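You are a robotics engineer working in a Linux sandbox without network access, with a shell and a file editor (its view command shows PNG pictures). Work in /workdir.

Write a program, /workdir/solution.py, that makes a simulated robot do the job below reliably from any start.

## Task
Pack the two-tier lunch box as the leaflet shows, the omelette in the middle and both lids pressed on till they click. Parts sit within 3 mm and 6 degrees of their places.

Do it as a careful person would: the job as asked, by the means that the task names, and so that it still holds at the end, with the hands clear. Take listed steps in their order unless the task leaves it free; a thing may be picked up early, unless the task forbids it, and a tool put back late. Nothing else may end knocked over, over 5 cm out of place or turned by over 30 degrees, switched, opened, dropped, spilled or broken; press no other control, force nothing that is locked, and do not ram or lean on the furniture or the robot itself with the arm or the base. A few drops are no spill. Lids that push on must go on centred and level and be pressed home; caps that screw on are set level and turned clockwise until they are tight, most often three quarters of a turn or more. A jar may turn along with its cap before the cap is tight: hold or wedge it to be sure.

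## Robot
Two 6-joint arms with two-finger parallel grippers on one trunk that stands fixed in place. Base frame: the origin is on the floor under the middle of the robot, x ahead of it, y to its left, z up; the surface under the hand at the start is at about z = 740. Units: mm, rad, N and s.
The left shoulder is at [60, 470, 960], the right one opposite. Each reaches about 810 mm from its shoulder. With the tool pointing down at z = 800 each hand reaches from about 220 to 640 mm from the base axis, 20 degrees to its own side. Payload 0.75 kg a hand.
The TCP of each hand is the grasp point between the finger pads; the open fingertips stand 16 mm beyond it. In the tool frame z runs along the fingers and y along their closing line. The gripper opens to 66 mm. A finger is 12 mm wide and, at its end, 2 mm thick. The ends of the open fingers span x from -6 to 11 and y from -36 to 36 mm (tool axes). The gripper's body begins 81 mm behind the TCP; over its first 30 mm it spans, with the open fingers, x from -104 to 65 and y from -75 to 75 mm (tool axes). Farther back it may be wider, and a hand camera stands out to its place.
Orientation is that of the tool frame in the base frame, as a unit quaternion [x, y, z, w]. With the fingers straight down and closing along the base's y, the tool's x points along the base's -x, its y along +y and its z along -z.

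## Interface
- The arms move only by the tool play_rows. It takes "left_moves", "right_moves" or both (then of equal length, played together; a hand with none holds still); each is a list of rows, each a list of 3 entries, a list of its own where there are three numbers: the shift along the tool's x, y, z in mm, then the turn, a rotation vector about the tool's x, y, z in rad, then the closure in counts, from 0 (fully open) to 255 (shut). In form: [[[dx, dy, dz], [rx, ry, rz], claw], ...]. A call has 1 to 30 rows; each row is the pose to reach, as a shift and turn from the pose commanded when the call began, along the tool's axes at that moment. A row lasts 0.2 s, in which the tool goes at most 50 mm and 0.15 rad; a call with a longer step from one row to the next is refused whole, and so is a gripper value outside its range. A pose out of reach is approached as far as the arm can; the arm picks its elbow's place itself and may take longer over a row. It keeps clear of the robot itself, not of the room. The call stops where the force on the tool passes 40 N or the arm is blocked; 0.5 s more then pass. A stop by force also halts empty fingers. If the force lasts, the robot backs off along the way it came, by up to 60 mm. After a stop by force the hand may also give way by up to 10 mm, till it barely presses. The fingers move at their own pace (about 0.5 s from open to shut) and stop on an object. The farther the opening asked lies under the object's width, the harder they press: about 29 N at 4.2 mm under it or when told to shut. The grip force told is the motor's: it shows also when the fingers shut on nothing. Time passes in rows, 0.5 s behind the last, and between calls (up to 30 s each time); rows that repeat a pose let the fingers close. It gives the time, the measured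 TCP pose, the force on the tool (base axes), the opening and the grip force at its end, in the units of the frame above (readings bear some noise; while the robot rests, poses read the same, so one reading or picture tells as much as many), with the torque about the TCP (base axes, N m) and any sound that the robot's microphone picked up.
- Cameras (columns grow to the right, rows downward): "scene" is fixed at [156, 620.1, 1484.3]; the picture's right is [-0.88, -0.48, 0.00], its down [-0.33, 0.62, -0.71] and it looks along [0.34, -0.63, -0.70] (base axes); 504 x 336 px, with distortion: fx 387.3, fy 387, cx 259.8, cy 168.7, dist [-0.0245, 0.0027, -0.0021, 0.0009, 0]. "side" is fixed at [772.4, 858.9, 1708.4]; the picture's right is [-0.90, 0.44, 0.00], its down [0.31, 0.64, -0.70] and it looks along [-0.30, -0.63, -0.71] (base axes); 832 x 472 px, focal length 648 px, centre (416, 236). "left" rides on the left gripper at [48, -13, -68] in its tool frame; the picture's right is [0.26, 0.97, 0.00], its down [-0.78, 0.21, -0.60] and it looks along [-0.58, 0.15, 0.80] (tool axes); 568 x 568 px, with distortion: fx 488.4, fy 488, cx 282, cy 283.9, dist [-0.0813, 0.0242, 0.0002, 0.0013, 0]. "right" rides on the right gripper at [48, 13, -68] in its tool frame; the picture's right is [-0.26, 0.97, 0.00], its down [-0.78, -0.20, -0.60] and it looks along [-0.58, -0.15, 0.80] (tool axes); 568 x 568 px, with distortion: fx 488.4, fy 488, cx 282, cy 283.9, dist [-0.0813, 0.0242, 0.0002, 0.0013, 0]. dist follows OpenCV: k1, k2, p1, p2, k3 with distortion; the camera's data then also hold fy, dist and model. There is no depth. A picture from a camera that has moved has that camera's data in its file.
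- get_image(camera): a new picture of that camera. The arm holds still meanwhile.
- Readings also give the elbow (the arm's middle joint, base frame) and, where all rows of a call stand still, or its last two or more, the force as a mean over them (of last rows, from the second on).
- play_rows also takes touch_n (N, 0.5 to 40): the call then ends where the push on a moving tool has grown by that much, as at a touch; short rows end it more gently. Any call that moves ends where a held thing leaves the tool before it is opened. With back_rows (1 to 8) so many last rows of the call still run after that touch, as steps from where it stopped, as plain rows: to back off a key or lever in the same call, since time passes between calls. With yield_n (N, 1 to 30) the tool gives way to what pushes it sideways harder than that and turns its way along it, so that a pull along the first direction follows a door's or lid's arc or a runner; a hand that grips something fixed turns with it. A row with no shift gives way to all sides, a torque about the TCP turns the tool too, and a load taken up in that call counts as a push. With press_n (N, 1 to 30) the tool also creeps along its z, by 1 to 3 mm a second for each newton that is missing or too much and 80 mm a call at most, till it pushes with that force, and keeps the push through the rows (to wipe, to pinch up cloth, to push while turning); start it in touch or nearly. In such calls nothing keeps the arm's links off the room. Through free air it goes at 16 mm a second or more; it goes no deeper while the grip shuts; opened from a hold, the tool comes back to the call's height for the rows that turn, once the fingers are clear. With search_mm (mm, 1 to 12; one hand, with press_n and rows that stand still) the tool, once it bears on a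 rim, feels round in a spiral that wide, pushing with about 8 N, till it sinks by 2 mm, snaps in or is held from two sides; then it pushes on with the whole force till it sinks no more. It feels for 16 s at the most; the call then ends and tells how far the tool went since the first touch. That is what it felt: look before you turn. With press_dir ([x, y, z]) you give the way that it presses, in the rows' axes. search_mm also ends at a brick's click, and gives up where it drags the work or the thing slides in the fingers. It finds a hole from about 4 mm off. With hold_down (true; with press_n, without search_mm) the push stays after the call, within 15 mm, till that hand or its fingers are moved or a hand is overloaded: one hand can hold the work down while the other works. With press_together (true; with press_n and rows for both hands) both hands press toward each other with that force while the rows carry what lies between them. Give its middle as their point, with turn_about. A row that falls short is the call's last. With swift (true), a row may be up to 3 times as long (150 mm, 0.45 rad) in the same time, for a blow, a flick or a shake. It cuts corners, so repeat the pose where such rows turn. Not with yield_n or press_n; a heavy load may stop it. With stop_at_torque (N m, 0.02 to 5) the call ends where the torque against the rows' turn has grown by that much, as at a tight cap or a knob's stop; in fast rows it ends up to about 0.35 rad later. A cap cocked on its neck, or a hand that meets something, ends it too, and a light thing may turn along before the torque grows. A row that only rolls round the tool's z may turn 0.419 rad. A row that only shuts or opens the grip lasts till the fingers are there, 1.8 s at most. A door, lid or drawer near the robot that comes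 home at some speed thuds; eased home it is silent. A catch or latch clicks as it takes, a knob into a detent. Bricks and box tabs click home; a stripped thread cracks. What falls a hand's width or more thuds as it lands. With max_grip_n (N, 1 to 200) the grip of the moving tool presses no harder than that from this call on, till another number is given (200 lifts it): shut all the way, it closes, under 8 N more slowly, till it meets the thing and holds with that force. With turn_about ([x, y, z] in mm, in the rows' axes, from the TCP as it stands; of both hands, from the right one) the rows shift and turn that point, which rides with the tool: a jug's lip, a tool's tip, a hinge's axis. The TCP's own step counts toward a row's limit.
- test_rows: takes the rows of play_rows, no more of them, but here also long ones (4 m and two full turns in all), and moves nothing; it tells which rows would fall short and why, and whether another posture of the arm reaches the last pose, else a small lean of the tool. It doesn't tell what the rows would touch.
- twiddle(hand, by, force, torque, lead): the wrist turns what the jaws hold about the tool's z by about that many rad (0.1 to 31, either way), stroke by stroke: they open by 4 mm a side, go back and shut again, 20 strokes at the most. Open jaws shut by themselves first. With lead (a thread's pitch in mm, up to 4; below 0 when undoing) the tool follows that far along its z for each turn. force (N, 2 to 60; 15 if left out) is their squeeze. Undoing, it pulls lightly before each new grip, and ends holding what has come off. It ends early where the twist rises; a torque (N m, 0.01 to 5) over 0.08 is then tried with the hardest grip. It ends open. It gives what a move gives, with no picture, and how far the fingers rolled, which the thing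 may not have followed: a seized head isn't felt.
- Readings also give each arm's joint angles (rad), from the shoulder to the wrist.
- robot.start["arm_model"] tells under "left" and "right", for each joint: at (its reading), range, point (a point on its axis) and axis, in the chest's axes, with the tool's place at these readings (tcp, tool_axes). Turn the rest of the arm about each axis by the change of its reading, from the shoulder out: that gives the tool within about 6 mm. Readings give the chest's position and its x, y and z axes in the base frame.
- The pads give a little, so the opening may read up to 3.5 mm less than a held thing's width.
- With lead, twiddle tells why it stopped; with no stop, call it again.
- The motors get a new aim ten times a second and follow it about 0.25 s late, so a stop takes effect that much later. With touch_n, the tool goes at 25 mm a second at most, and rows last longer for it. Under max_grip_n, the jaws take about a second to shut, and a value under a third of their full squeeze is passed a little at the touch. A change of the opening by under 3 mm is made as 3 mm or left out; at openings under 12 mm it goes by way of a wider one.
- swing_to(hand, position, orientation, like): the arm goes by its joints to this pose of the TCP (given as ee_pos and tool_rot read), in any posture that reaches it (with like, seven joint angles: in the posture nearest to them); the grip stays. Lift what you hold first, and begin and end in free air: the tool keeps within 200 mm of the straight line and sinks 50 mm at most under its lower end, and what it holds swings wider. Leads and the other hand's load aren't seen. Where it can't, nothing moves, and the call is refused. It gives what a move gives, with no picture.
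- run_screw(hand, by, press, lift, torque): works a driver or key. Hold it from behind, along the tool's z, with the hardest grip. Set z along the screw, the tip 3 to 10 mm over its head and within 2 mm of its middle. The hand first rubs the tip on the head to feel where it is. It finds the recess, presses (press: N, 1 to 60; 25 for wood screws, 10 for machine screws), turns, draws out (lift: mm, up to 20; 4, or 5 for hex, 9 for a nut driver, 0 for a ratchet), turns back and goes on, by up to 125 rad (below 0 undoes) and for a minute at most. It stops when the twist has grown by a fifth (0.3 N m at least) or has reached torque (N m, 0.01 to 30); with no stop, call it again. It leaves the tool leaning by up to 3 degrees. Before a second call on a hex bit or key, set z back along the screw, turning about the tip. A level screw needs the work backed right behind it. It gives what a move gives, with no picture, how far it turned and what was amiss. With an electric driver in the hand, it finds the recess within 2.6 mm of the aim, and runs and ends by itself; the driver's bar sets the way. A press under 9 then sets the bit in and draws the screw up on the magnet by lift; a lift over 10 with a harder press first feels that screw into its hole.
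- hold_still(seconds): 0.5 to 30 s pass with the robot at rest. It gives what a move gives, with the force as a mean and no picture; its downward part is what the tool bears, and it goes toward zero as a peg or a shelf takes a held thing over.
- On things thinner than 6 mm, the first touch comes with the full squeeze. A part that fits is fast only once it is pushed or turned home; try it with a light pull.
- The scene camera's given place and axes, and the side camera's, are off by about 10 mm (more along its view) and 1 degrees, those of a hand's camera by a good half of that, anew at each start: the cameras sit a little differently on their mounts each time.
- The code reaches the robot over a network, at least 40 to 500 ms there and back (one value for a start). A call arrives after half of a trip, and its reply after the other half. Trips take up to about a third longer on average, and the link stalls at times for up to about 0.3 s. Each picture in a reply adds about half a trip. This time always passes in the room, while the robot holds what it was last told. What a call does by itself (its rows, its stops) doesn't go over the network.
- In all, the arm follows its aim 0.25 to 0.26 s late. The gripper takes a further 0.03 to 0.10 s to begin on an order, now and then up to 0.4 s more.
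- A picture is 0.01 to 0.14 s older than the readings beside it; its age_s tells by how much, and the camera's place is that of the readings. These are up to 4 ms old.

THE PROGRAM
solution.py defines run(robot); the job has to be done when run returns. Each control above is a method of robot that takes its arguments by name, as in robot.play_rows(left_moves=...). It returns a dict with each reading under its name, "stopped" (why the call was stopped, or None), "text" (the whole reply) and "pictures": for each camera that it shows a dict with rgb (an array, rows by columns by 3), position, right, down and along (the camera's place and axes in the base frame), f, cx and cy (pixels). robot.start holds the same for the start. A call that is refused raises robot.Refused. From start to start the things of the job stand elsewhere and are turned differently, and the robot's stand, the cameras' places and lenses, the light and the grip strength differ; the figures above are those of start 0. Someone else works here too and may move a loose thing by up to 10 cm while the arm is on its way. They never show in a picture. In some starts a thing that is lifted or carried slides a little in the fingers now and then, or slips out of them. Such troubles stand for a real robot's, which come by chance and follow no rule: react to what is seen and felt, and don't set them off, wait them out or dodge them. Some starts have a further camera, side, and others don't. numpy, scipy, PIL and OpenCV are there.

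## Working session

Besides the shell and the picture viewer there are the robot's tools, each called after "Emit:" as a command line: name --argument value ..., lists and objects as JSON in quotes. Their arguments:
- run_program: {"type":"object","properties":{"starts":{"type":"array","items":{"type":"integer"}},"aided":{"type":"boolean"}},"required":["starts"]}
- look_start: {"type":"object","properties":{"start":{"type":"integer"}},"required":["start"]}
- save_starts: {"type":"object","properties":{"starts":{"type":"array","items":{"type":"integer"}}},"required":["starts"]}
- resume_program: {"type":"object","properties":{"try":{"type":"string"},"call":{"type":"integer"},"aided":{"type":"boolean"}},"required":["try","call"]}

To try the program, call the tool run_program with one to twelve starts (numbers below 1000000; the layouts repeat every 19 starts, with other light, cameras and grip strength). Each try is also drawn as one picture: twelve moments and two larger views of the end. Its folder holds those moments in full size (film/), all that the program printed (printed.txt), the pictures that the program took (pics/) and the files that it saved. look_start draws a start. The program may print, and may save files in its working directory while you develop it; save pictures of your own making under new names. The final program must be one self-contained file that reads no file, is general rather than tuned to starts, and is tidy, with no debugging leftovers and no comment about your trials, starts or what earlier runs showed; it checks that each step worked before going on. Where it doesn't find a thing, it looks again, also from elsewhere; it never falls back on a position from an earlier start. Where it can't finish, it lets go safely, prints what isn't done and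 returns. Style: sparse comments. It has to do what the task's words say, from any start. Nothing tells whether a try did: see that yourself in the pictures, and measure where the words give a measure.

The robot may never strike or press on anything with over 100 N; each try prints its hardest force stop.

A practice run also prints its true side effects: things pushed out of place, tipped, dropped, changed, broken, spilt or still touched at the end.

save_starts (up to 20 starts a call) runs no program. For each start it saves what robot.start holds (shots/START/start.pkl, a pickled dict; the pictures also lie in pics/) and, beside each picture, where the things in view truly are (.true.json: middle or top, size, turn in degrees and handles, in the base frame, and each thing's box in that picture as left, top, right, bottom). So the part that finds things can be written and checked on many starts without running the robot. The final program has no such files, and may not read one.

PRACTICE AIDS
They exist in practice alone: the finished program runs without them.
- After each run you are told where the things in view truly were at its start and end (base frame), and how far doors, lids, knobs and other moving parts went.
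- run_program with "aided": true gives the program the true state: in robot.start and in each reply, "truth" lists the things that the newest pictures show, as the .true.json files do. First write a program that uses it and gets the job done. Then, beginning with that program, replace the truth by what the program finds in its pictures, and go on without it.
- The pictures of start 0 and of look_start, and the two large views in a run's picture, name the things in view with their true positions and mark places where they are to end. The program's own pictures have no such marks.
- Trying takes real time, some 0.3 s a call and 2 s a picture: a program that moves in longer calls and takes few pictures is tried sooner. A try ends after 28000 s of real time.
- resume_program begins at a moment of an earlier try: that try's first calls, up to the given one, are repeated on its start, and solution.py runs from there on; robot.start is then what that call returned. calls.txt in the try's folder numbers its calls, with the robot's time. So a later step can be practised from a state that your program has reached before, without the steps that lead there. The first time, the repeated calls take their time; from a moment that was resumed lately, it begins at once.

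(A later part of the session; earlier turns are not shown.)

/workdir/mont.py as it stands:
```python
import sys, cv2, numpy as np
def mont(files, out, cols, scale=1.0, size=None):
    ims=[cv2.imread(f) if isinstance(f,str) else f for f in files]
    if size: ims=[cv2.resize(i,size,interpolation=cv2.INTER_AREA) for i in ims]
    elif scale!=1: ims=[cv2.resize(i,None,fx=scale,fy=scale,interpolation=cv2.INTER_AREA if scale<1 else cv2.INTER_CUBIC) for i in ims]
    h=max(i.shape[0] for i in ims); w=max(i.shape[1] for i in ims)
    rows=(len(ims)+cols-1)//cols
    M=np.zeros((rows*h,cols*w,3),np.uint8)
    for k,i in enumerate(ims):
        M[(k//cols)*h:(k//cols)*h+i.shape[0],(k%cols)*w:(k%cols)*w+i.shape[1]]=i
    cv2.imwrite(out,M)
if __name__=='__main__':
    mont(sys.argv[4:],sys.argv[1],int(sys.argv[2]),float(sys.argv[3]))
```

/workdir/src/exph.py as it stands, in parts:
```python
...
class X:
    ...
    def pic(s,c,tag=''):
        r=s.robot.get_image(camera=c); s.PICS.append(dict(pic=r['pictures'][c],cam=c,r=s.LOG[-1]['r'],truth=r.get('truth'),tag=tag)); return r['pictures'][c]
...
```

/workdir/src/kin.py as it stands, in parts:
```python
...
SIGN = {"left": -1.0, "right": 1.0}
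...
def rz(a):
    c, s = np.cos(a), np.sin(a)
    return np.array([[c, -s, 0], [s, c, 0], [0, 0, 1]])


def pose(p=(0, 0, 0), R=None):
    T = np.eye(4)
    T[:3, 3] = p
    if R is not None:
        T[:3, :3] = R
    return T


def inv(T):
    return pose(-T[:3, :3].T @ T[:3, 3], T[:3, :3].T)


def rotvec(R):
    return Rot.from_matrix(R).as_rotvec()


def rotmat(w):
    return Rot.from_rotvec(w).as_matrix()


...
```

View /workdir/v/a.png

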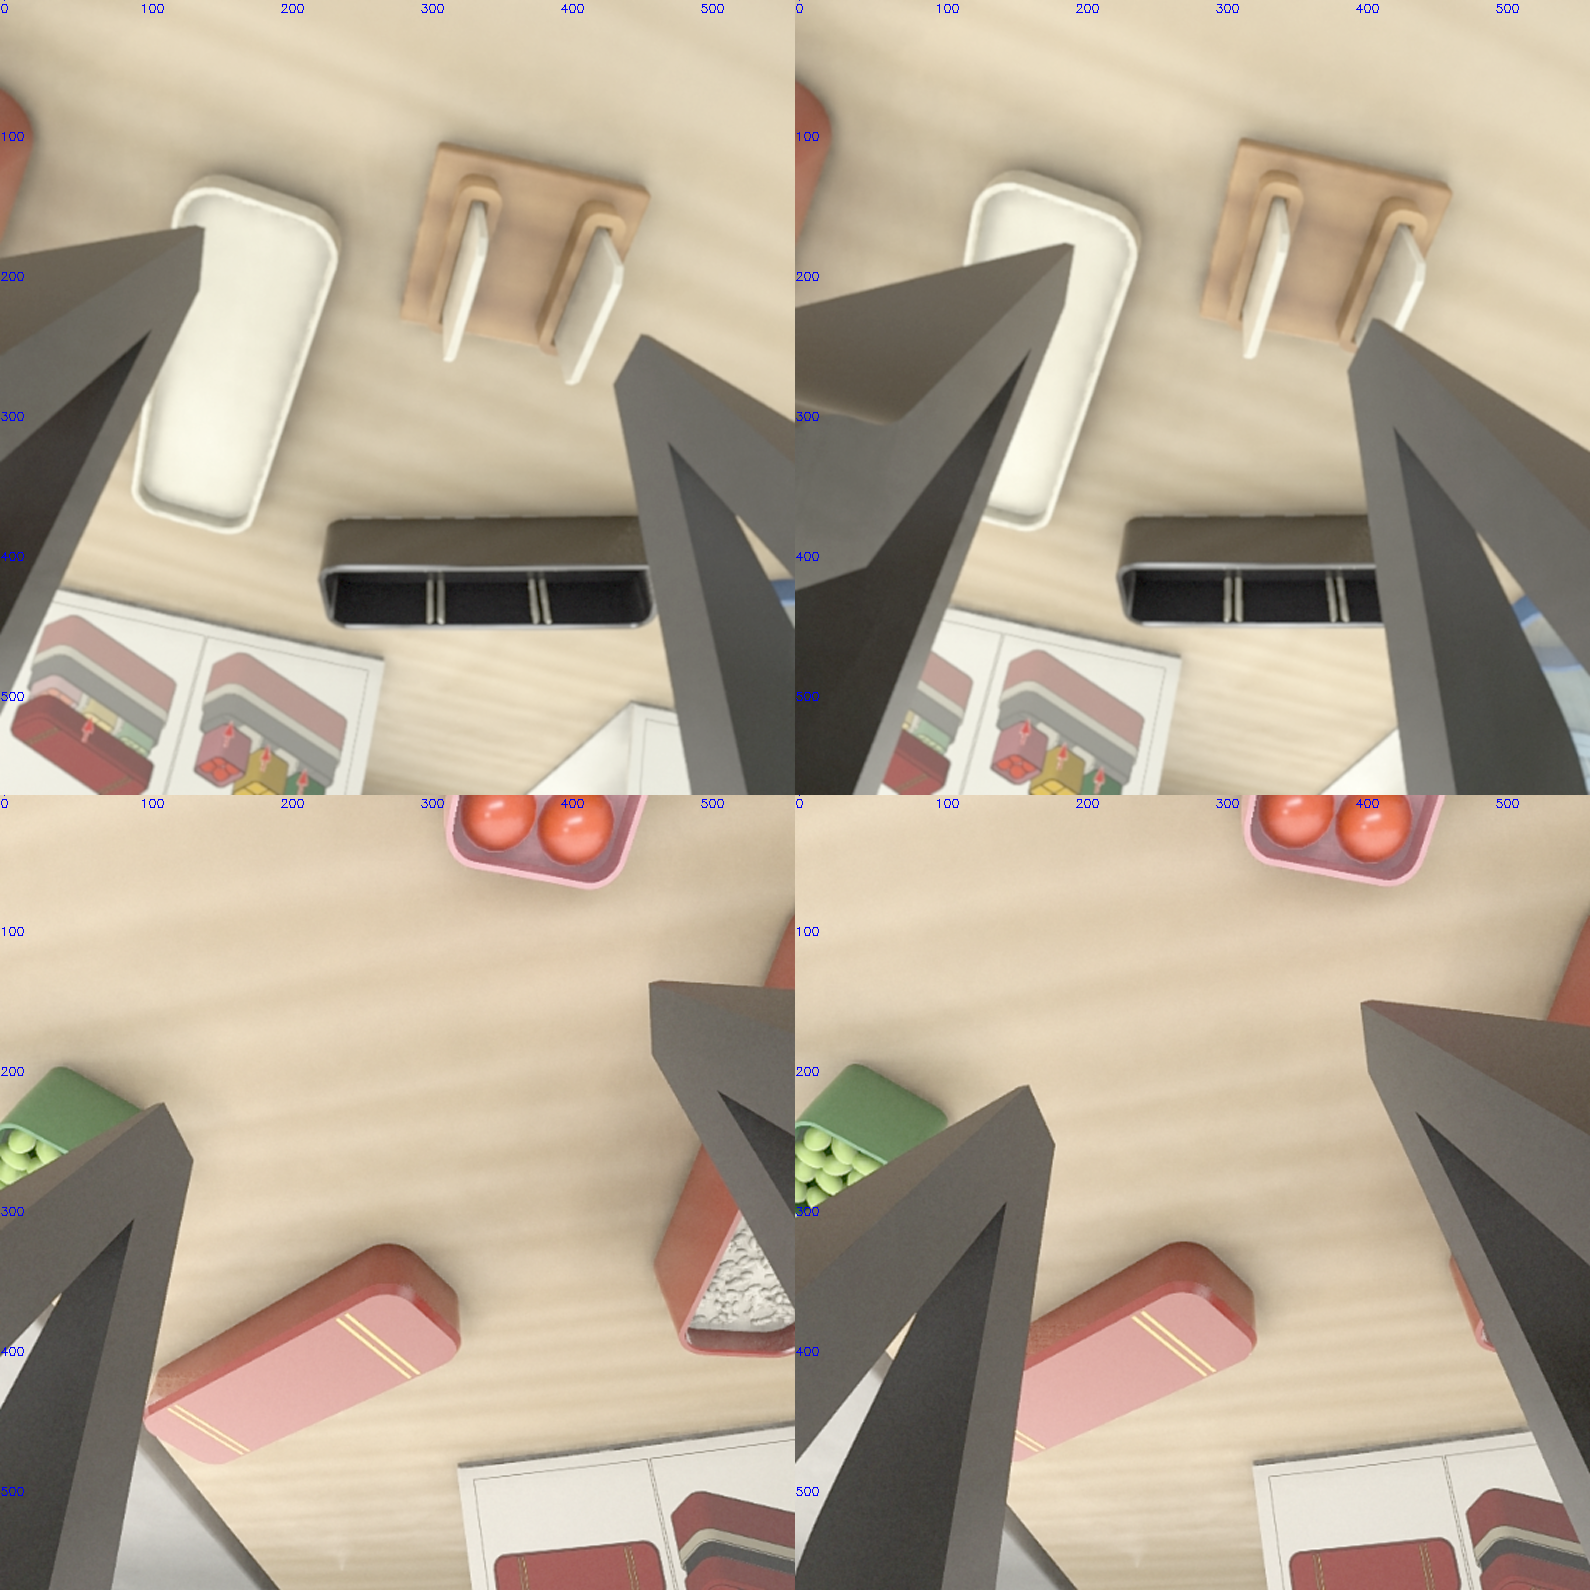

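```bash
cd /workdir; cat > src/vis.py <<'E'


TABLE = 740.0
RED, GREEN, YELLOW = np.array([1.0, -1, 0]), np.array([-1.5, 1.5, 0]), np.array([0.6, 0.4, -1])
LIGHT, WHITE, NONE = np.ones(3) / 3, np.array([-0.6, 0, 1.4]), np.zeros(3)
UP = np.array([0.0, 0, 1])


def unit(v):
    return v / np.linalg.norm(v, axis=-1, keepdims=True)


def apply(T, P):
    return P @ T[:3, :3].T + T[:3, 3]


def lookup(img, uv):
    flat = uv.reshape(-1, 2).astype(np.float32)
    n = len(flat)
    grid = np.zeros((n // 1024 + 1, 1024, 2), np.float32)
    grid.reshape(-1, 2)[:n] = flat
    out = cv2.remap(img, grid, None, cv2.INTER_LINEAR, borderMode=cv2.BORDER_REPLICATE)
    return out.reshape((-1,) + img.shape[2:])[:n].reshape(uv.shape[:-1] + img.shape[2:])


def ring(length, width, radius, step):
    """Points and outward normals round a rounded rectangle."""
    P, N = [], []
    half = np.array([length, width]) / 2 - radius
    for k, s in enumerate([(1, 1), (-1, 1), (-1, -1), (1, -1)]):
        n = max(2, int(round(radius * np.pi / 2 / step)))
        for a in (k + (np.arange(n) + 0.5) / n) * np.pi / 2:
            N.append([np.cos(a), np.sin(a)])
            P.append(half * s + radius * np.array(N[-1]))
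        a, span = (k + 1) * np.pi / 2, 2 * half[k % 2]
        n = max(1, int(round(span / (step * (1.5 if span > 100 else 1)))))
        for t in (np.arange(n) + 0.5) / n:
            N.append([np.cos(a), np.sin(a)])
            P.append(half * s + radius * np.array(N[-1]) + t * span * np.array([-np.sin(a), np.cos(a)]))
    return np.pad(P, ((0, 0), (0, 1))), np.pad(N, ((0, 0), (0, 1)))


def prism(length, width, radius, z0, z1):
    """Half spaces (n, d) of a rounded box."""
    a = np.arange(16) * np.pi / 8
    N = np.stack([np.cos(a), np.sin(a), 0 * a], 1)
    d = np.abs(N[:, :2]) @ (np.array([length, width]) / 2 - radius) + radius
    return np.vstack([np.c_[N, d], [[0, 0, 1, z1], [0, 0, -1, -z0]]])


def blocked(solid, eye, P, margin):
    """Whether the sight lines from eye to P pass through a convex solid."""
    room = solid[:, 3] + margin - solid[:, :3] @ eye
    rate = (P - eye) @ solid[:, :3].T
    t = room / np.where(np.abs(rate) < 1e-9, 1e-9, rate)
    return np.where(rate < 0, t, 0).max(1) < np.minimum(np.where(rate >= 0, t, 1).min(1), 1)


class Shape:
    """Edge samples: place, tangent, the two faces' normals, and the colour step at an outline and at a crease."""

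    def __init__(self):
        self.E, self.solids, self.tags = np.zeros((0, 6, 3)), [], []

    def add(self, P, tangent, n1, n2, outline, crease, tag=""):
        self.E = np.concatenate([self.E, np.stack(np.broadcast_arrays(P, tangent, n1, n2, outline, crease), 1)])
        self.tags += [tag] * len(P)

    def rim(self, dims, z, outline, crease, side=1, face=1, step=2.5, tag=""):
        P, N = ring(*dims, step)
        self.add(P + z * UP, np.cross(UP, N), face * UP, side * N, outline, crease, tag)

    def wall(self, dims, z0, z1, outline):
        half = np.array([dims[0], dims[1], 0]) / 2 - [dims[2], dims[2], 0]
        zs = np.arange(z0 + 2, z1 - 1, 2.5)[:, None] * UP
        for a in (np.arange(48) + 0.5) * np.pi / 24:
            n = rz(a)[:, 0]
            self.add(np.sign(n) * half + dims[2] * n + zs, UP, rz(a - np.pi / 48)[:, 0], rz(a + np.pi / 48)[:, 0],
                     outline, NONE, "wall")
        self.solids.append(prism(*dims, z0, z1))

    def line(self, a, b, n1, n2, outline, crease, step=1.5, tag=""):
        a, b = np.array(a, float), np.array(b, float)
        n = max(1, int(np.linalg.norm(b - a) / step))
        self.add(a + (np.arange(n)[:, None] + 0.5) / n * (b - a), unit(b - a), unit(np.array(n1, float)),
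                 unit(np.array(n2, float)), outline, crease, tag)


def inset(dims, d):
    return dims[0] - 2 * d, dims[1] - 2 * d, dims[2] - d


def tub(dims, height, wall, colour, inner):
    s = Shape()
    s.rim(dims, height, colour, LIGHT * 0.7, tag="top")
    s.rim(inset(dims, wall), height, inner, LIGHT * 0.7, side=-1, tag="inner")
    s.rim(dims, 0, colour, NONE, face=-1, tag="foot")
    s.wall(dims, 0, height, colour)
    return s


class Shot:
    def __init__(self, pic):
        self.rgb = cv2.GaussianBlur(np.asarray(pic["rgb"], np.float32), (0, 0), 0.7)
        u, _, vt = np.linalg.svd(np.array([pic["right"], pic["down"], pic["along"]], float).T)
        self.given = pose(pic["position"], u @ vt)
        self.f = np.array([pic["f"], pic.get("fy") or pic["f"]])
        self.c = np.array([pic["cx"], pic["cy"]], float)
        self.dist = np.zeros(5)
        if pic.get("dist") is not None:
            self.dist[:len(pic["dist"])] = pic["dist"][:5]
        self.free = np.zeros(self.rgb.shape[:2], np.float32)
        self.free[3:-3, 3:-3] = 1

    def project(self, X):
        z = np.maximum(X[..., 2], 1.0)
        x, y = np.clip(X[..., 0] / z, -1.5, 1.5), np.clip(X[..., 1] / z, -1.5, 1.5)
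        k1, k2, p1, p2, k3 = self.dist
        r2 = x * x + y * y
        k = 1 + r2 * (k1 + r2 * (k2 + r2 * k3))
        return np.stack([x * k + 2 * p1 * x * y + p2 * (r2 + 2 * x * x),
                         y * k + 2 * p2 * x * y + p1 * (r2 + 2 * y * y)], -1) * self.f + self.c

    def sees(self, uv):
        return lookup(self.free, uv) > 0.99


def trace(shot, cam, T, shape, others=(), margin=1.5):
    """The visible edge samples of a shape at T: indices, world places, pixels, pixel normals, colour steps, pixels per mm."""
    E, eye = shape.E, apply(inv(T), cam[:3, 3])
    ray = unit(E[:, 0] - eye)
    f1, f2 = -(ray * E[:, 2]).sum(1), -(ray * E[:, 3]).sum(1)
    outline = (f1 > 0) != (f2 > 0)
    colour = np.where(outline[:, None], E[:, 4], E[:, 5])
    ok = (outline | (np.minimum(f1, f2) > 0.08)) & colour.any(1)
    ok &= np.abs((ray * E[:, 1]).sum(1)) < 0.97
    i = np.flatnonzero(ok)
    for solid in shape.solids:
        i = i[~blocked(solid, eye, E[i, 0], -0.5)]
    P = apply(T, E[i, 0])
    for T2, other in others:
        for solid in other.solids:
            keep = ~blocked(solid, apply(inv(T2), cam[:3, 3]), apply(inv(T2), P), margin)
            i, P = i[keep], P[keep]
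    m = unit(np.cross(ray[i], E[i, 1]))
    m *= np.sign((m * np.where(outline[i, None], E[i, 3] + E[i, 2], E[i, 3] - E[i, 2])).sum(1))[:, None]
    m, back = m @ T[:3, :3].T, inv(cam)
    uv = shot.project(apply(back, P))
    t = unit(shot.project(apply(back, P + E[i, 1] @ T[:3, :3].T * 0.1)) - uv + 1e-12)
    normal = t[:, ::-1] * [1, -1]
    gain = ((shot.project(apply(back, P + m * 0.1)) - uv) * normal).sum(1) * 10
    normal *= np.sign(gain)[:, None]
    k = shot.sees(uv) & (apply(back, P)[:, 2] > 15)
    return i[k], P[k], uv[k], normal[k], colour[i][k], (m * np.abs(gain)[:, None])[k]


def strength(drop):
    drop = np.maximum(drop, 0) ** 2
    return drop / (drop + 0.035 ** 2)


def steps(shot, uv, normal, colour, reach, count=3):
    """Offsets and strengths of the clearest colour steps along each normal."""
    d = np.arange(-reach - 1.5, reach + 2, 1.0)
    at = uv[:, None] + d[:, None] * normal[:, None]
    side = normal[:, None, ::-1] * [1.2, -1.2]
    rgb = (lookup(shot.rgb, at) + lookup(shot.rgb, at + side) + lookup(shot.rgb, at - side)) / 3
    level = (np.log(rgb + 10) * colour[:, None]).sum(2)
    drop = level[:, :-1] - level[:, 1:]
    a, b, c = drop[:, :-2], drop[:, 1:-1], drop[:, 2:]
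    power = np.where((b >= a) & (b > c), b, 0) * shot.sees((at[:, 1:-2] + at[:, 2:-1]) / 2)
    k = np.argsort(-power, 1)[:, :count]
    rows = np.arange(len(uv))[:, None]
    # The step is placed on plain pixel values, where blur doesn't pull it to the dark side.
    lo, hi = np.maximum(k - 1, 0), np.minimum(k + 4, len(d) - 1)
    axis = rgb[rows, lo] - rgb[rows, hi]
    slope = (np.diff(rgb, axis=1)[rows[..., None], np.clip(k[..., None] + np.arange(-1, 4), 0, len(d) - 2)]
             * -axis[:, :, None]).sum(3)
    j = 1 + slope[..., 1:4].argmax(2)[..., None]
    a, b, c = (np.take_along_axis(slope, j + o, 2)[..., 0] for o in (-1, 0, 1))
    shift = np.clip((a - c) / np.minimum(2 * (a - 2 * b + c), -1e-6), -0.6, 0.6)
    return k - reach + j[..., 0] - 2 + shift, strength(power[rows, k])


class Node:
    """A pose to estimate, with a prior spread in mm and degrees along given axes, about a pivot."""

    def __init__(self, T, spread=None, pivot=None, axes=None):
        self.T, self.x = T.copy(), np.zeros(6)
        self.pivot = np.array(T[:3, 3] if pivot is None else pivot, float)
        self.start, self.free = T.copy(), spread is not None
        if self.free:
            A = np.kron(np.eye(2), np.eye(3) if axes is None else axes)
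            self.info = A @ np.diag((np.array(spread) * ([1] * 3 + [np.pi / 180] * 3)) ** -2.0) @ A.T
            self.cov = np.linalg.inv(self.info)

    def set(self, x):
        self.x = np.array(x, float)
        R = rotmat(self.x[3:])
        self.T = pose(self.pivot + self.x[:3] - R @ self.pivot, R) @ self.start

    def rows(self, P, g):
        return np.c_[g, np.cross(P - self.pivot - self.x[:3], g)]


class Term:
    """One shape as one shot sees it."""

    def __init__(self, shot, cam, body, shape, others=(), margin=1.5):
        self.shot, self.cam, self.body, self.shape, self.others, self.margin = shot, cam, body, shape, others, margin
        self.count, self.score = 0, 0.0

    def trace(self):
        return trace(self.shot, self.cam.T, self.body.T, self.shape, [(n.T, s) for n, s in self.others], self.margin)


def fit(terms, widths=(5, 3, 1.8, 1.1, 0.8), links=()):
    """Pulls the free nodes onto the pictures' edges, with a narrowing window. Returns the mean support, 0 to 1."""
    nodes = [n for n in dict.fromkeys(n for t in terms for n in (t.cam, t.body)) if n.free]
    span = {n: slice(6 * k, 6 * k + 6) for k, n in enumerate(nodes)}
    size = 6 * len(nodes)
    info = np.zeros((size, size))
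    for n in nodes:
        info[span[n], span[n]] = n.info
    for width in widths:
        J, D, S, owner = [np.zeros((0, size))], [np.zeros((0, 3))], [np.zeros((0, 3))], []
        for t in terms:
            t.index, P, t.uv, t.normal, colour, g = t.trace()
            t.count = len(P)
            owner.append(t.count)
            if t.count:
                d, s = steps(t.shot, t.uv, t.normal, colour, int(2.5 * width + 1.5))
                rows = np.zeros((len(P), size))
                for n, sign in ((t.body, 1), (t.cam, -1)):
                    if n.free:
                        rows[:, span[n]] += sign * n.rows(P, g)
                J.append(rows), D.append(d), S.append(s)
        J, D, S = np.vstack(J), np.vstack(D), np.vstack(S)
        x0, dx = np.concatenate([n.x for n in nodes] + [[]]), np.zeros(size)
        for _ in range(6):
            miss = D - (J @ dx)[:, None]
            like = S * np.exp(-0.5 * (miss / width) ** 2)
            w = like / (like.sum(1, keepdims=True) + 0.15) / (6 * width ** 2)
            H = (J * w.sum(1)[:, None]).T @ J + info
            dx = np.linalg.solve(H, J.T @ (w * D).sum(1) - info @ x0) if size else dx
        cov = np.linalg.inv(H)
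        for n in nodes:
            n.set(n.x + dx[span[n]])
            n.cov = cov[span[n], span[n]]
    miss = D - (J @ dx)[:, None]
    like = S * np.exp(-0.5 * (miss / 1.2) ** 2)
    cuts = np.cumsum(owner)[:-1]
    pick = like.argmax(1)[:, None]
    for t, best, d in zip(terms, np.split(like.max(1), cuts), np.split(np.take_along_axis(D, pick, 1)[:, 0], cuts)):
        t.support, t.score = best, best.mean() if len(best) else 0.0
        t.found = t.uv + d[:, None] * t.normal
    return like.max(1).mean() if len(like) else 0.0


def sweep(terms, reach, blur=2.0, limit=160):
    """Scores picture shifts of the terms' edges. Returns the shifts and their scores."""
    shot = terms[0].shot
    if getattr(shot, "blur", None) != blur:
        level = cv2.GaussianBlur(np.log(shot.rgb + 10), (0, 0), blur)
        shot.blur = blur
        shot.slope = np.concatenate([cv2.Sobel(level, -1, 1, 0), cv2.Sobel(level, -1, 0, 1)], 2) * (-blur / 12)
        shot.slope *= shot.free[..., None]
    uv, normal, colour = (np.vstack(a) for a in list(zip(*[t.trace() for t in terms]))[2:5])
    g = np.arange(-int(reach / blur / 1.5), int(reach / blur / 1.5) + 1) * blur * 1.5
    shifts = np.stack(np.meshgrid(g, g), -1).reshape(-1, 2)
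    if len(uv) < 10:
        return shifts, np.zeros(len(shifts))
    k = np.linspace(0, len(uv) - 1, min(limit, len(uv))).astype(int)
    at = np.rint(uv[k, None] + shifts).astype(int)
    slope = shot.slope[at[..., 1].clip(0, shot.rgb.shape[0] - 1), at[..., 0].clip(0, shot.rgb.shape[1] - 1)]
    weight = (normal[k, :, None] * colour[k, None]).reshape(-1, 6).astype(np.float32)
    across = (normal[k, ::-1, None] * np.array([1, -1])[:, None] * colour[k, None]).reshape(-1, 6).astype(np.float32)
    drop = (slope @ weight[..., None])[..., 0] - np.abs(slope @ across[..., None])[..., 0]
    return shifts, strength(drop).mean(0)
E
cat > fingerfit.py <<'E'
import sys,pickle,glob
exec(open('src/kin.py').read()+open('src/vis.py').read())
from mont import mont
from scipy.optimize import least_squares
np.set_printoptions(precision=2,suppress=True,linewidth=200)
def nominal(h):
    s=SIGN[h]; al=unit(np.array([-.5768,-.153*s,.8024])); r=np.array([-.2563*s,.9666,0]); r=unit(r-al*(al@r))
    return pose([48,13*s,-68],np.array([r,np.cross(al,r),al]).T)
def lines(p,w):
    A,B,C,D,E=[p[0],0,p[1]],[p[2],0,p[3]],[p[4],p[5],-25],[p[6],p[7],p[8]],[p[9],p[10],-10]
    out=[]
    for s in (1,-1):
        f=lambda v:np.array([v[0],s*(v[1]+w/2),v[2]])
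        out+=[(f(A),f(B),[0,0,1],[0,-s,0]),(f(B),f(C),[-1,0,0.3],[0,-s,0]),(f(D),f(E),[1,0,0.4],[0,s,0.4])]
    return out
def shape(p,w):
    S=Shape()
    for k,(a,b,n1,n2) in enumerate(lines(p,w)):
        d=unit(b-a); S.line(a+d*0.8,b-d*0.8,n1,n2,-LIGHT,NONE,0.7,k)
    return S
data=[]
LOG,PICS=pickle.load(open('runs/004_start3/log.pkl','rb'))
for i in (0,1,2,3,9,10,11,12): data.append(((3,PICS[i]['cam']),Shot(PICS[i]['pic']),PICS[i]['r'][PICS[i]['cam']+'_grip_width']))
for i in range(19):
    s=pickle.load(open(f'shots/{i}/start.pkl','rb'))
    for h in SIGN: data.append(((i,h),Shot(s['pictures'][h]),66.))
p=np.array([5.,16,-5,16,-22,0,5,2,16,17,10.])
if __name__=='__main__':
    ims=[]
    for key,shot,w in data[:8]:
        im=shot.rgb[...,::-1].astype(np.uint8).copy()
        t=Term(shot,Node(nominal(key[1])),Node(np.eye(4)),shape(p,w))
        for u in t.trace()[2]: cv2.circle(im,tuple(u.astype(int)),1,(0,255,255),-1)
        ims.append(im)
    mont(ims,'v/a.png',4,0.7)
E
python3 fingerfit.py
```

```text
(no output)
```

View /workdir/v/a.png

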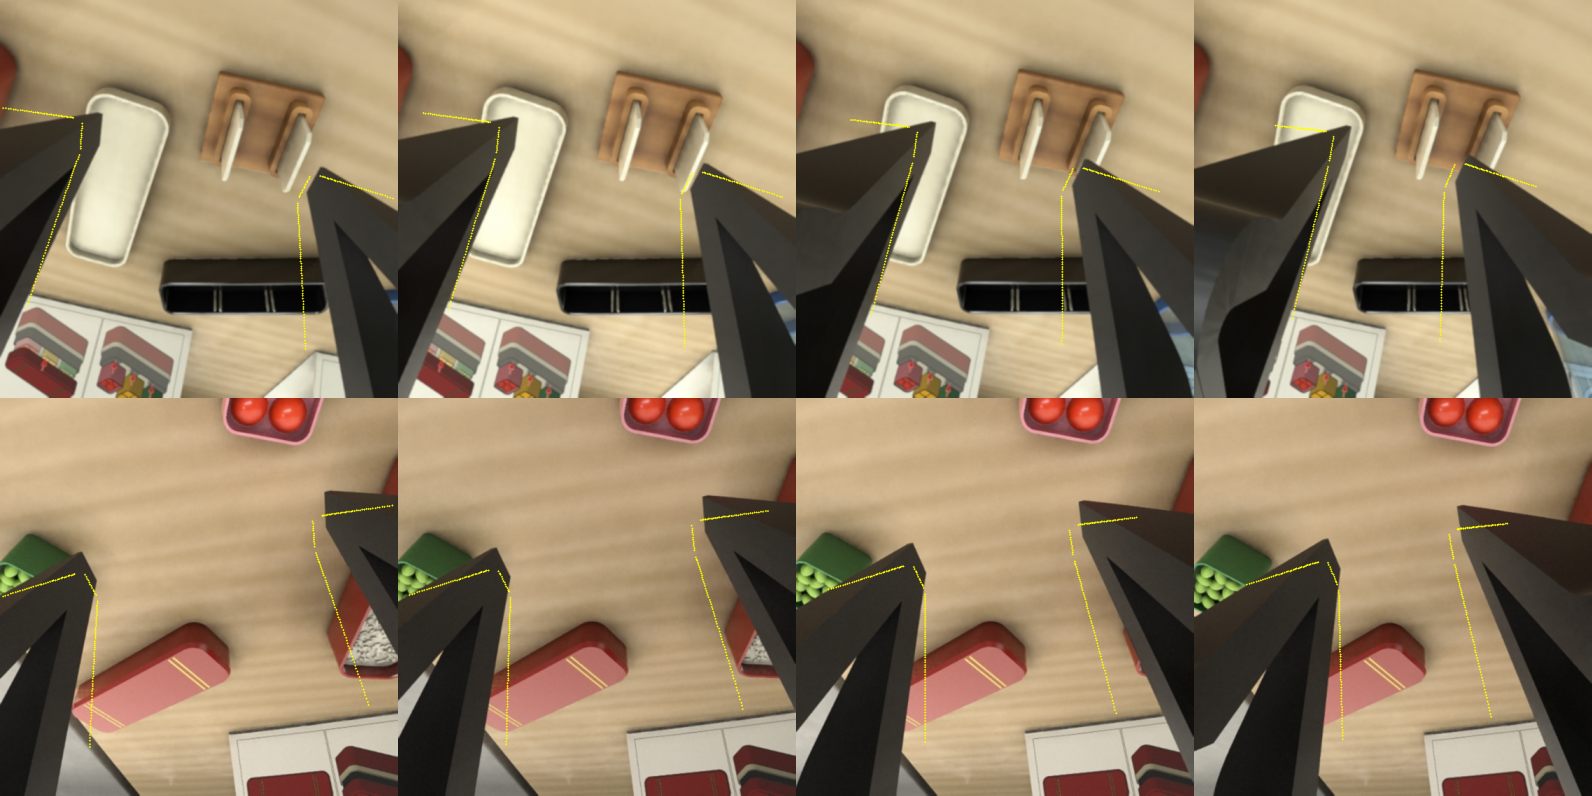

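```bash
cd /workdir; cat > fingerfit2.py <<'E'
exec(open('fingerfit.py').read().split("if __name__")[0])
def undist(shot,uv):
    K=np.array([[shot.f[0],0,shot.c[0]],[0,shot.f[1],shot.c[1]],[0,0,1]])
    xy=cv2.undistortPoints(np.array(uv,float).reshape(-1,1,2),K,shot.dist)[:,0]; return np.c_[xy,np.ones(len(xy))]
clicks={0:[[(641,335),(614,385),(697,793),(647,335),(794,420)],[(204,228),(199,289),(0,712),(196,226),(0,258)]],
2:[[(577,320),(552,371),(613,793),(583,320),(794,452)],[(279,245),(271,301),(62,793),(271,243),(0,307)]],
4:[[(649,189),(652,259),(794,470),(658,186),(794,194)],[(164,309),(193,365),(110,793),(158,310),(0,404)]],
6:[[(566,208),(573,277),(794,755),(574,205),(794,230)],[(234,291),(260,349),(200,793),(226,292),(0,412)]]}
obs=[]
for i,c in clicks.items():
    for s in (0,1):
        r=undist(data[i][1],np.array(c[s])/1.4)
        obs+=[(i,3*s,r[[0,1]]),(i,3*s+1,r[[1,2]]),(i,3*s+2,r[[3,4]])]
def solve(obs,p,cams):
    keys=sorted({data[o[0]][0] for o in obs})
    def res(v):
        p=v[:11]; out=[]; C={}
        for k,key in enumerate(keys):
            x=v[11+6*k:17+6*k]; N=nominal(key[1]); C[key]=(N[:3,3]+x[:3],rotmat(x[3:]/57.3)@N[:3,:3]); out.append(x/[3,3,3,.4,.4,.4]*3)
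        L={}
        for i,k,r in obs:
            key,_,w=data[i]; e,R=C[key]
            if w not in L: L[w]=lines(p,w)
            a,b=L[w][k][:2]
            m=unit(np.cross(a-e,b-e))@R; out.append(r@m*488*(3 if len(r)==2 else 1))
        out.append([(p[8]-p[1])*10,(p[6]-p[0])*3,(p[1]+p[3]-32)*0.1])
        return np.concatenate(out)
    v=np.r_[p,np.concatenate([cams.get(k,np.zeros(6)) for k in keys])]
    r=least_squares(res,v,loss='soft_l1',max_nfev=30)
    for k,key in enumerate(keys): cams[key]=r.x[11+6*k:17+6*k]
    print('p',r.x[:11],'rms',np.sqrt(np.mean(r.fun**2)))
    return r.x[:11]
cams={}
p=solve(obs,p,cams); print(cams)
def camT(key):
    x=cams.get(key,np.zeros(6)); N=nominal(key[1]); return pose(N[:3,3]+x[:3],rotmat(x[3:]/57.3)@N[:3,:3])
for it in range(2):
    obs=[]
    for i,(key,shot,w) in enumerate(data):
        cam=Node(camT(key),[3,3,3,.5,.5,.5]); t=Term(shot,cam,Node(np.eye(4)),shape(p,w))
        if key not in cams:
            sh,sc=sweep([t],60); d=sh[sc.argmax()]
            cam.set(np.r_[-cam.T[:3,:2]@d*90/488,0,0,0])
        s=fit([t],(8,5,3,2,1.2,0.8))
        if key not in cams:
            N=nominal(key[1]); cams[key]=np.r_[cam.T[:3,3]-N[:3,3],rotvec(cam.T[:3,:3]@N[:3,:3].T)*57.3]
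        tags=np.array(t.shape.tags)[t.index]
        if s<0.8: print(key,w,s)
        for k in range(6):
            m=(tags==k)&(t.support>0.4)
            if m.sum()>2: obs.append((i,k,undist(shot,t.found[m][::2])))
    p=solve(obs,p,cams)
for h in SIGN:
    A=np.array([v for k,v in cams.items() if k[1]==h]); print(h,A.mean(0),A.std(0),np.abs(A).max(0))
pickle.dump((p,cams),open('finger.pkl','wb'))
E
time python3 fingerfit2.py
```

```text
p [  7.06  17.18  -2.37  17.33 -17.02   4.18   7.07   2.72  17.18  13.29  13.07] rms 7.095874740844544
{(3, 'left'): array([ 2.33, -2.43, -3.69,  0.78, -0.08,  0.46]), (3, 'right'): array([-4.34, -3.26,  2.29, -0.11,  0.08,  0.03])}
(3, 'right') 66.0 0.7844128740698483
(1, 'left') 66.0 0.6889959977226047
(1, 'right') 66.0 0.45916580113805033
(2, 'right') 66.0 0.5540287577656395
(5, 'left') 66.0 0.7844216794009655
(6, 'right') 66.0 0.47917453049286196
(7, 'right') 66.0 0.4746219956019211
(8, 'left') 66.0 0.615727084389586
(9, 'left') 66.0 0.7787913439301187
(10, 'left') 66.0 0.7618528574095805
(10, 'right') 66.0 0.4546692349212009
(11, 'left') 66.0 0.47316885647711593
(11, 'right') 66.0 0.39019239528799154
(13, 'left') 66.0 0.5648358627066234
(13, 'right') 66.0 0.5071209714082582
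(18, 'left') 66.0 0.7925081011329923
p [  7.39  16.22  -2.43  16.26 -17.19   4.1    7.39   2.1   16.22  12.69  13.55] rms 0.9015488651024749
(1, 'left') 66.0 0.6924169571731406
(1, 'right') 66.0 0.46171259951326044
(2, 'right') 66.0 0.5860663906994803
(5, 'left') 66.0 0.7695318492017951
(6, 'right') 66.0 0.5756901827086164
(7, 'right') 66.0 0.48573238081369957
(8, 'left') 66.0 0.6497218724781522
(10, 'left') 66.0 0.7983428291159658
(10, 'right') 66.0 0.4908879319577067
(11, 'left') 66.0 0.47241843207934725
(11, 'right') 66.0 0.39405135496660165
(13, 'left') 66.0 0.6355333648461398
p [  7.46  15.92  -2.41  15.86 -17.07   4.09   7.46   2.04  15.92  12.66  13.44] rms 0.9350746368625107
left [-0.47  1.83  0.47 -0.04  0.01  0.09] [3.28 3.44 2.83 0.24 0.22 0.58] [9.1  6.88 7.14 0.63 0.6  1.29]
right [-1.29  0.57 -0.45 -0.06  0.06 -0.05] [3.78 3.36 2.83 0.38 0.32 1.06] [8.78 7.49 7.57 1.13 1.25 2.83]
real	1m1.754s
user	1m7.298s
sys	0m0.732s
```

```bash
cd /workdir; cat > ff3.py <<'E'
exec(open('fingerfit.py').read().split("if __name__")[0])
p,cams=pickle.load(open('finger.pkl','rb')); ims=[]
for key,shot,w in data[8:]:
    if key in [(1,'right'),(2,'right'),(6,'right'),(7,'right'),(11,'left'),(11,'right'),(13,'left'),(0,'left')]:
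        x=cams[key]; N=nominal(key[1]); T=pose(N[:3,3]+x[:3],rotmat(x[3:]/57.3)@N[:3,:3])
        im=shot.rgb[...,::-1].astype(np.uint8).copy()
        t=Term(shot,Node(T),Node(np.eye(4)),shape(p,w)); fit([t],(0.8,))
        for u,s in zip(t.uv,t.support): cv2.circle(im,tuple(u.round().astype(int)),1,(0,255,0) if s>.4 else (0,0,255),-1)
        ims.append(im); print(key,x)
mont(ims,'v/a.png',4,0.7)
E
python3 ff3.py
```

```text
(0, 'left') [-0.05 -2.47  7.14 -0.27  0.14  0.1 ]
(1, 'right') [-4.02  3.08  0.27 -0.12 -0.   -0.11]
(2, 'right') [2.47 2.42 2.55 0.02 1.25 2.83]
(6, 'right') [-3.8   3.34 -3.78 -0.08  0.33  1.61]
(7, 'right') [ 2.31  7.49  1.56 -1.13 -0.04  0.04]
(11, 'left') [-1.8   3.42  1.09  0.    0.18 -0.08]
(11, 'right') [-6.51  6.88  2.69 -0.01  0.02 -0.04]
(13, 'left') [-2.57  4.41  3.67 -0.02  0.6  -0.35]
```

View /workdir/v/a.png

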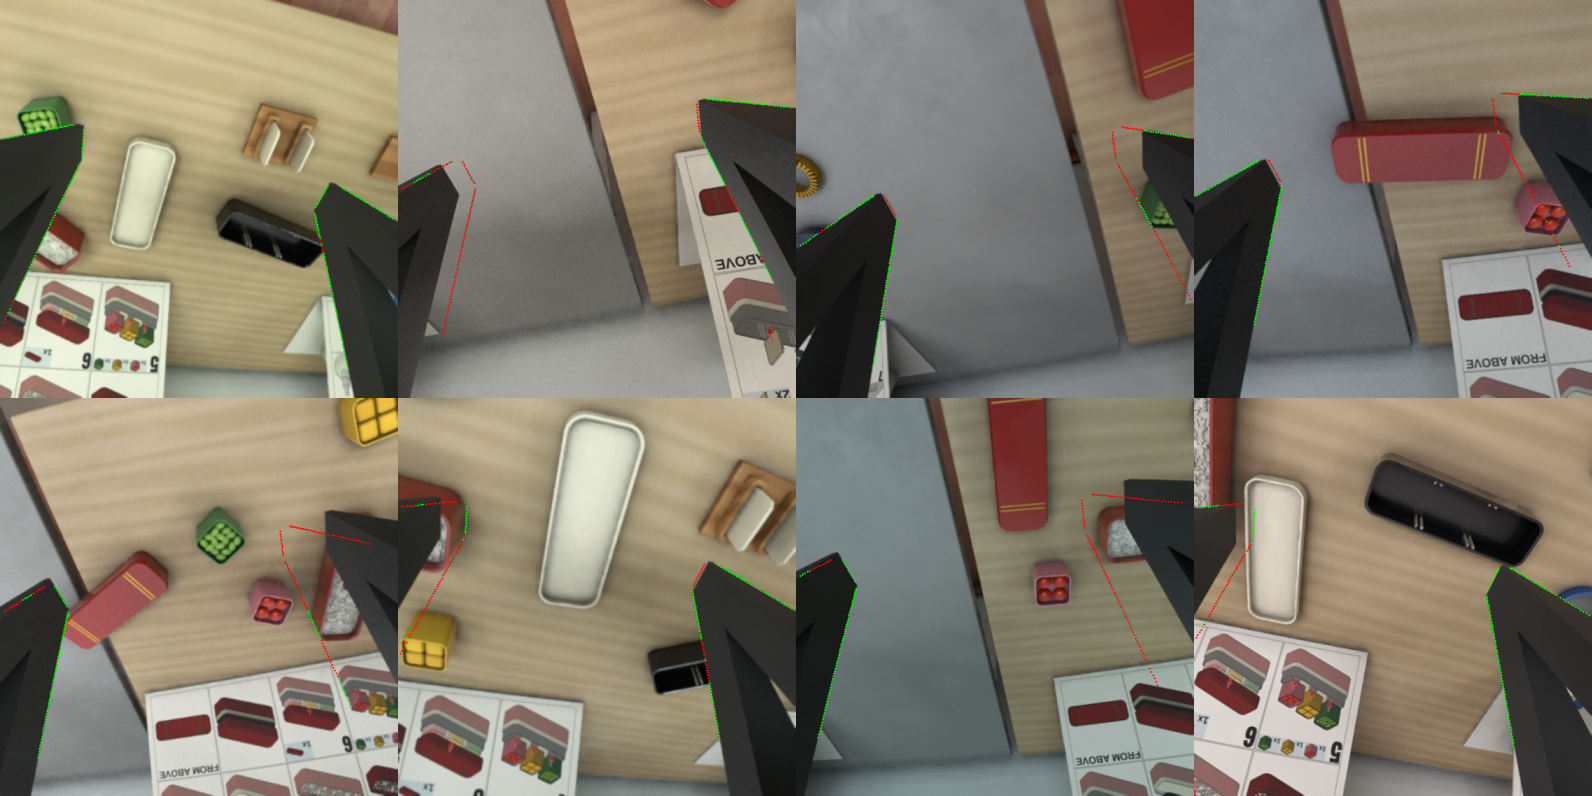

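```bash
cd /workdir; cat >> src/vis.py <<'E'


def search(terms, node, guesses, reach, keep=3, blur=2.0, widths=(5, 3, 1.8, 1.1, 0.8)):
    """Fits from the best picture shifts of several guesses of one node, and keeps the best fit."""
    nodes = [n for n in dict.fromkeys(n for t in terms for n in (t.cam, t.body)) if n.free]
    before = [n.x.copy() for n in nodes]
    base, trials = node.x.copy(), []
    for guess in guesses:
        node.set(base + guess)
        shifts, scores = sweep(terms, reach, blur)
        for _ in range(2):
            k = scores.argmax()
            trials.append((scores[k], node.x.copy(), shifts[k]))
            scores = np.where(np.linalg.norm(shifts - shifts[k], axis=1) > 4 * blur, scores, 0)
    results = []
    for _, x, shift in sorted(trials, key=lambda t: -t[0])[:keep]:
        for n, v in zip(nodes, before):
            n.set(v)
        node.set(x)
        for _ in range(1 if shift.any() else 0):
            seen = [t.trace() for t in terms]
            P, uv, normal, g = (np.vstack([s[k] for s in seen]) for k in (1, 2, 3, 5))
            J = node.rows(P, g) * (1 if node is terms[0].body else -1)
            node.set(x + np.linalg.solve(J.T @ J / 50 + node.info, J.T @ (normal @ shift) / 50))
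        score = fit(terms, widths)
        count = sum(t.count for t in terms)
        results.append((score * count / (count + 20) - 0.002 * (node.x @ node.info @ node.x), [n.x.copy() for n in nodes]))
    for n, v in zip(nodes, max(results, key=lambda r: r[0])[1]):
        n.set(v)
    return fit(terms, widths[-1:])
E
python3 - <<'E'
s=open('/workdir/fingerfit2.py').read()
s=s.replace("""            sh,sc=sweep([t],60); d=sh[sc.argmax()]
            cam.set(np.r_[-cam.T[:3,:2]@d*90/488,0,0,0])
""","""            search([t],cam,[np.r_[cam.T[:3,2]*d,0,0,0] for d in range(-14,15,2)],75)
""").replace("cam=Node(camT(key),[3,3,3,.5,.5,.5])","cam=Node(camT(key),[4,4,4,.5,.5,.5])").replace("[3,3,3,.4,.4,.4]*3","[4,4,4,.5,.5,.5]*1.5")
open('/workdir/fingerfit2.py','w').write(s)
E
time python3 fingerfit2.py
```

```text
p [  7.4   17.28  -2.03  17.44 -16.46   4.09   7.4    2.78  17.28  13.67  13.05] rms 6.937419803306235
{(3, 'left'): array([ 2.72, -2.1 , -3.65,  0.93, -0.09,  0.56]), (3, 'right'): array([-3.99, -3.38,  2.38, -0.18,  0.08,  0.01])}
(3, 'right') 66.0 0.778067150237473
(1, 'left') 66.0 0.7468402767451473
(9, 'left') 66.0 0.7791248971474035
(10, 'left') 66.0 0.7612953511058296
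(13, 'left') 66.0 0.7830760452797995
(18, 'left') 66.0 0.7843975500072208
p [  7.86  15.23  -1.87  15.32 -16.31   4.     7.86   2.55  15.23  13.04  13.27] rms 0.3984437337094967
(1, 'left') 66.0 0.7597114739569253
(14, 'left') 66.0 0.7913444473077308
p [  7.92  15.24  -1.88  15.33 -16.27   3.97   7.92   2.37  15.24  13.09  13.13] rms 0.3870460541985976
left [ 0.05  1.46 -0.25 -0.09  0.   -0.09] [3.98 3.92 5.24 0.34 0.26 0.49] [ 9.15  8.17 10.1   0.67  0.46  1.33]
right [-1.7  -0.33  1.   -0.04 -0.03 -0.05] [4.96 2.29 7.72 0.36 0.33 0.37] [11.69  3.99 14.37  0.71  0.99  1.03]
real	0m55.134s
user	0m56.954s
sys	0m1.891s
```

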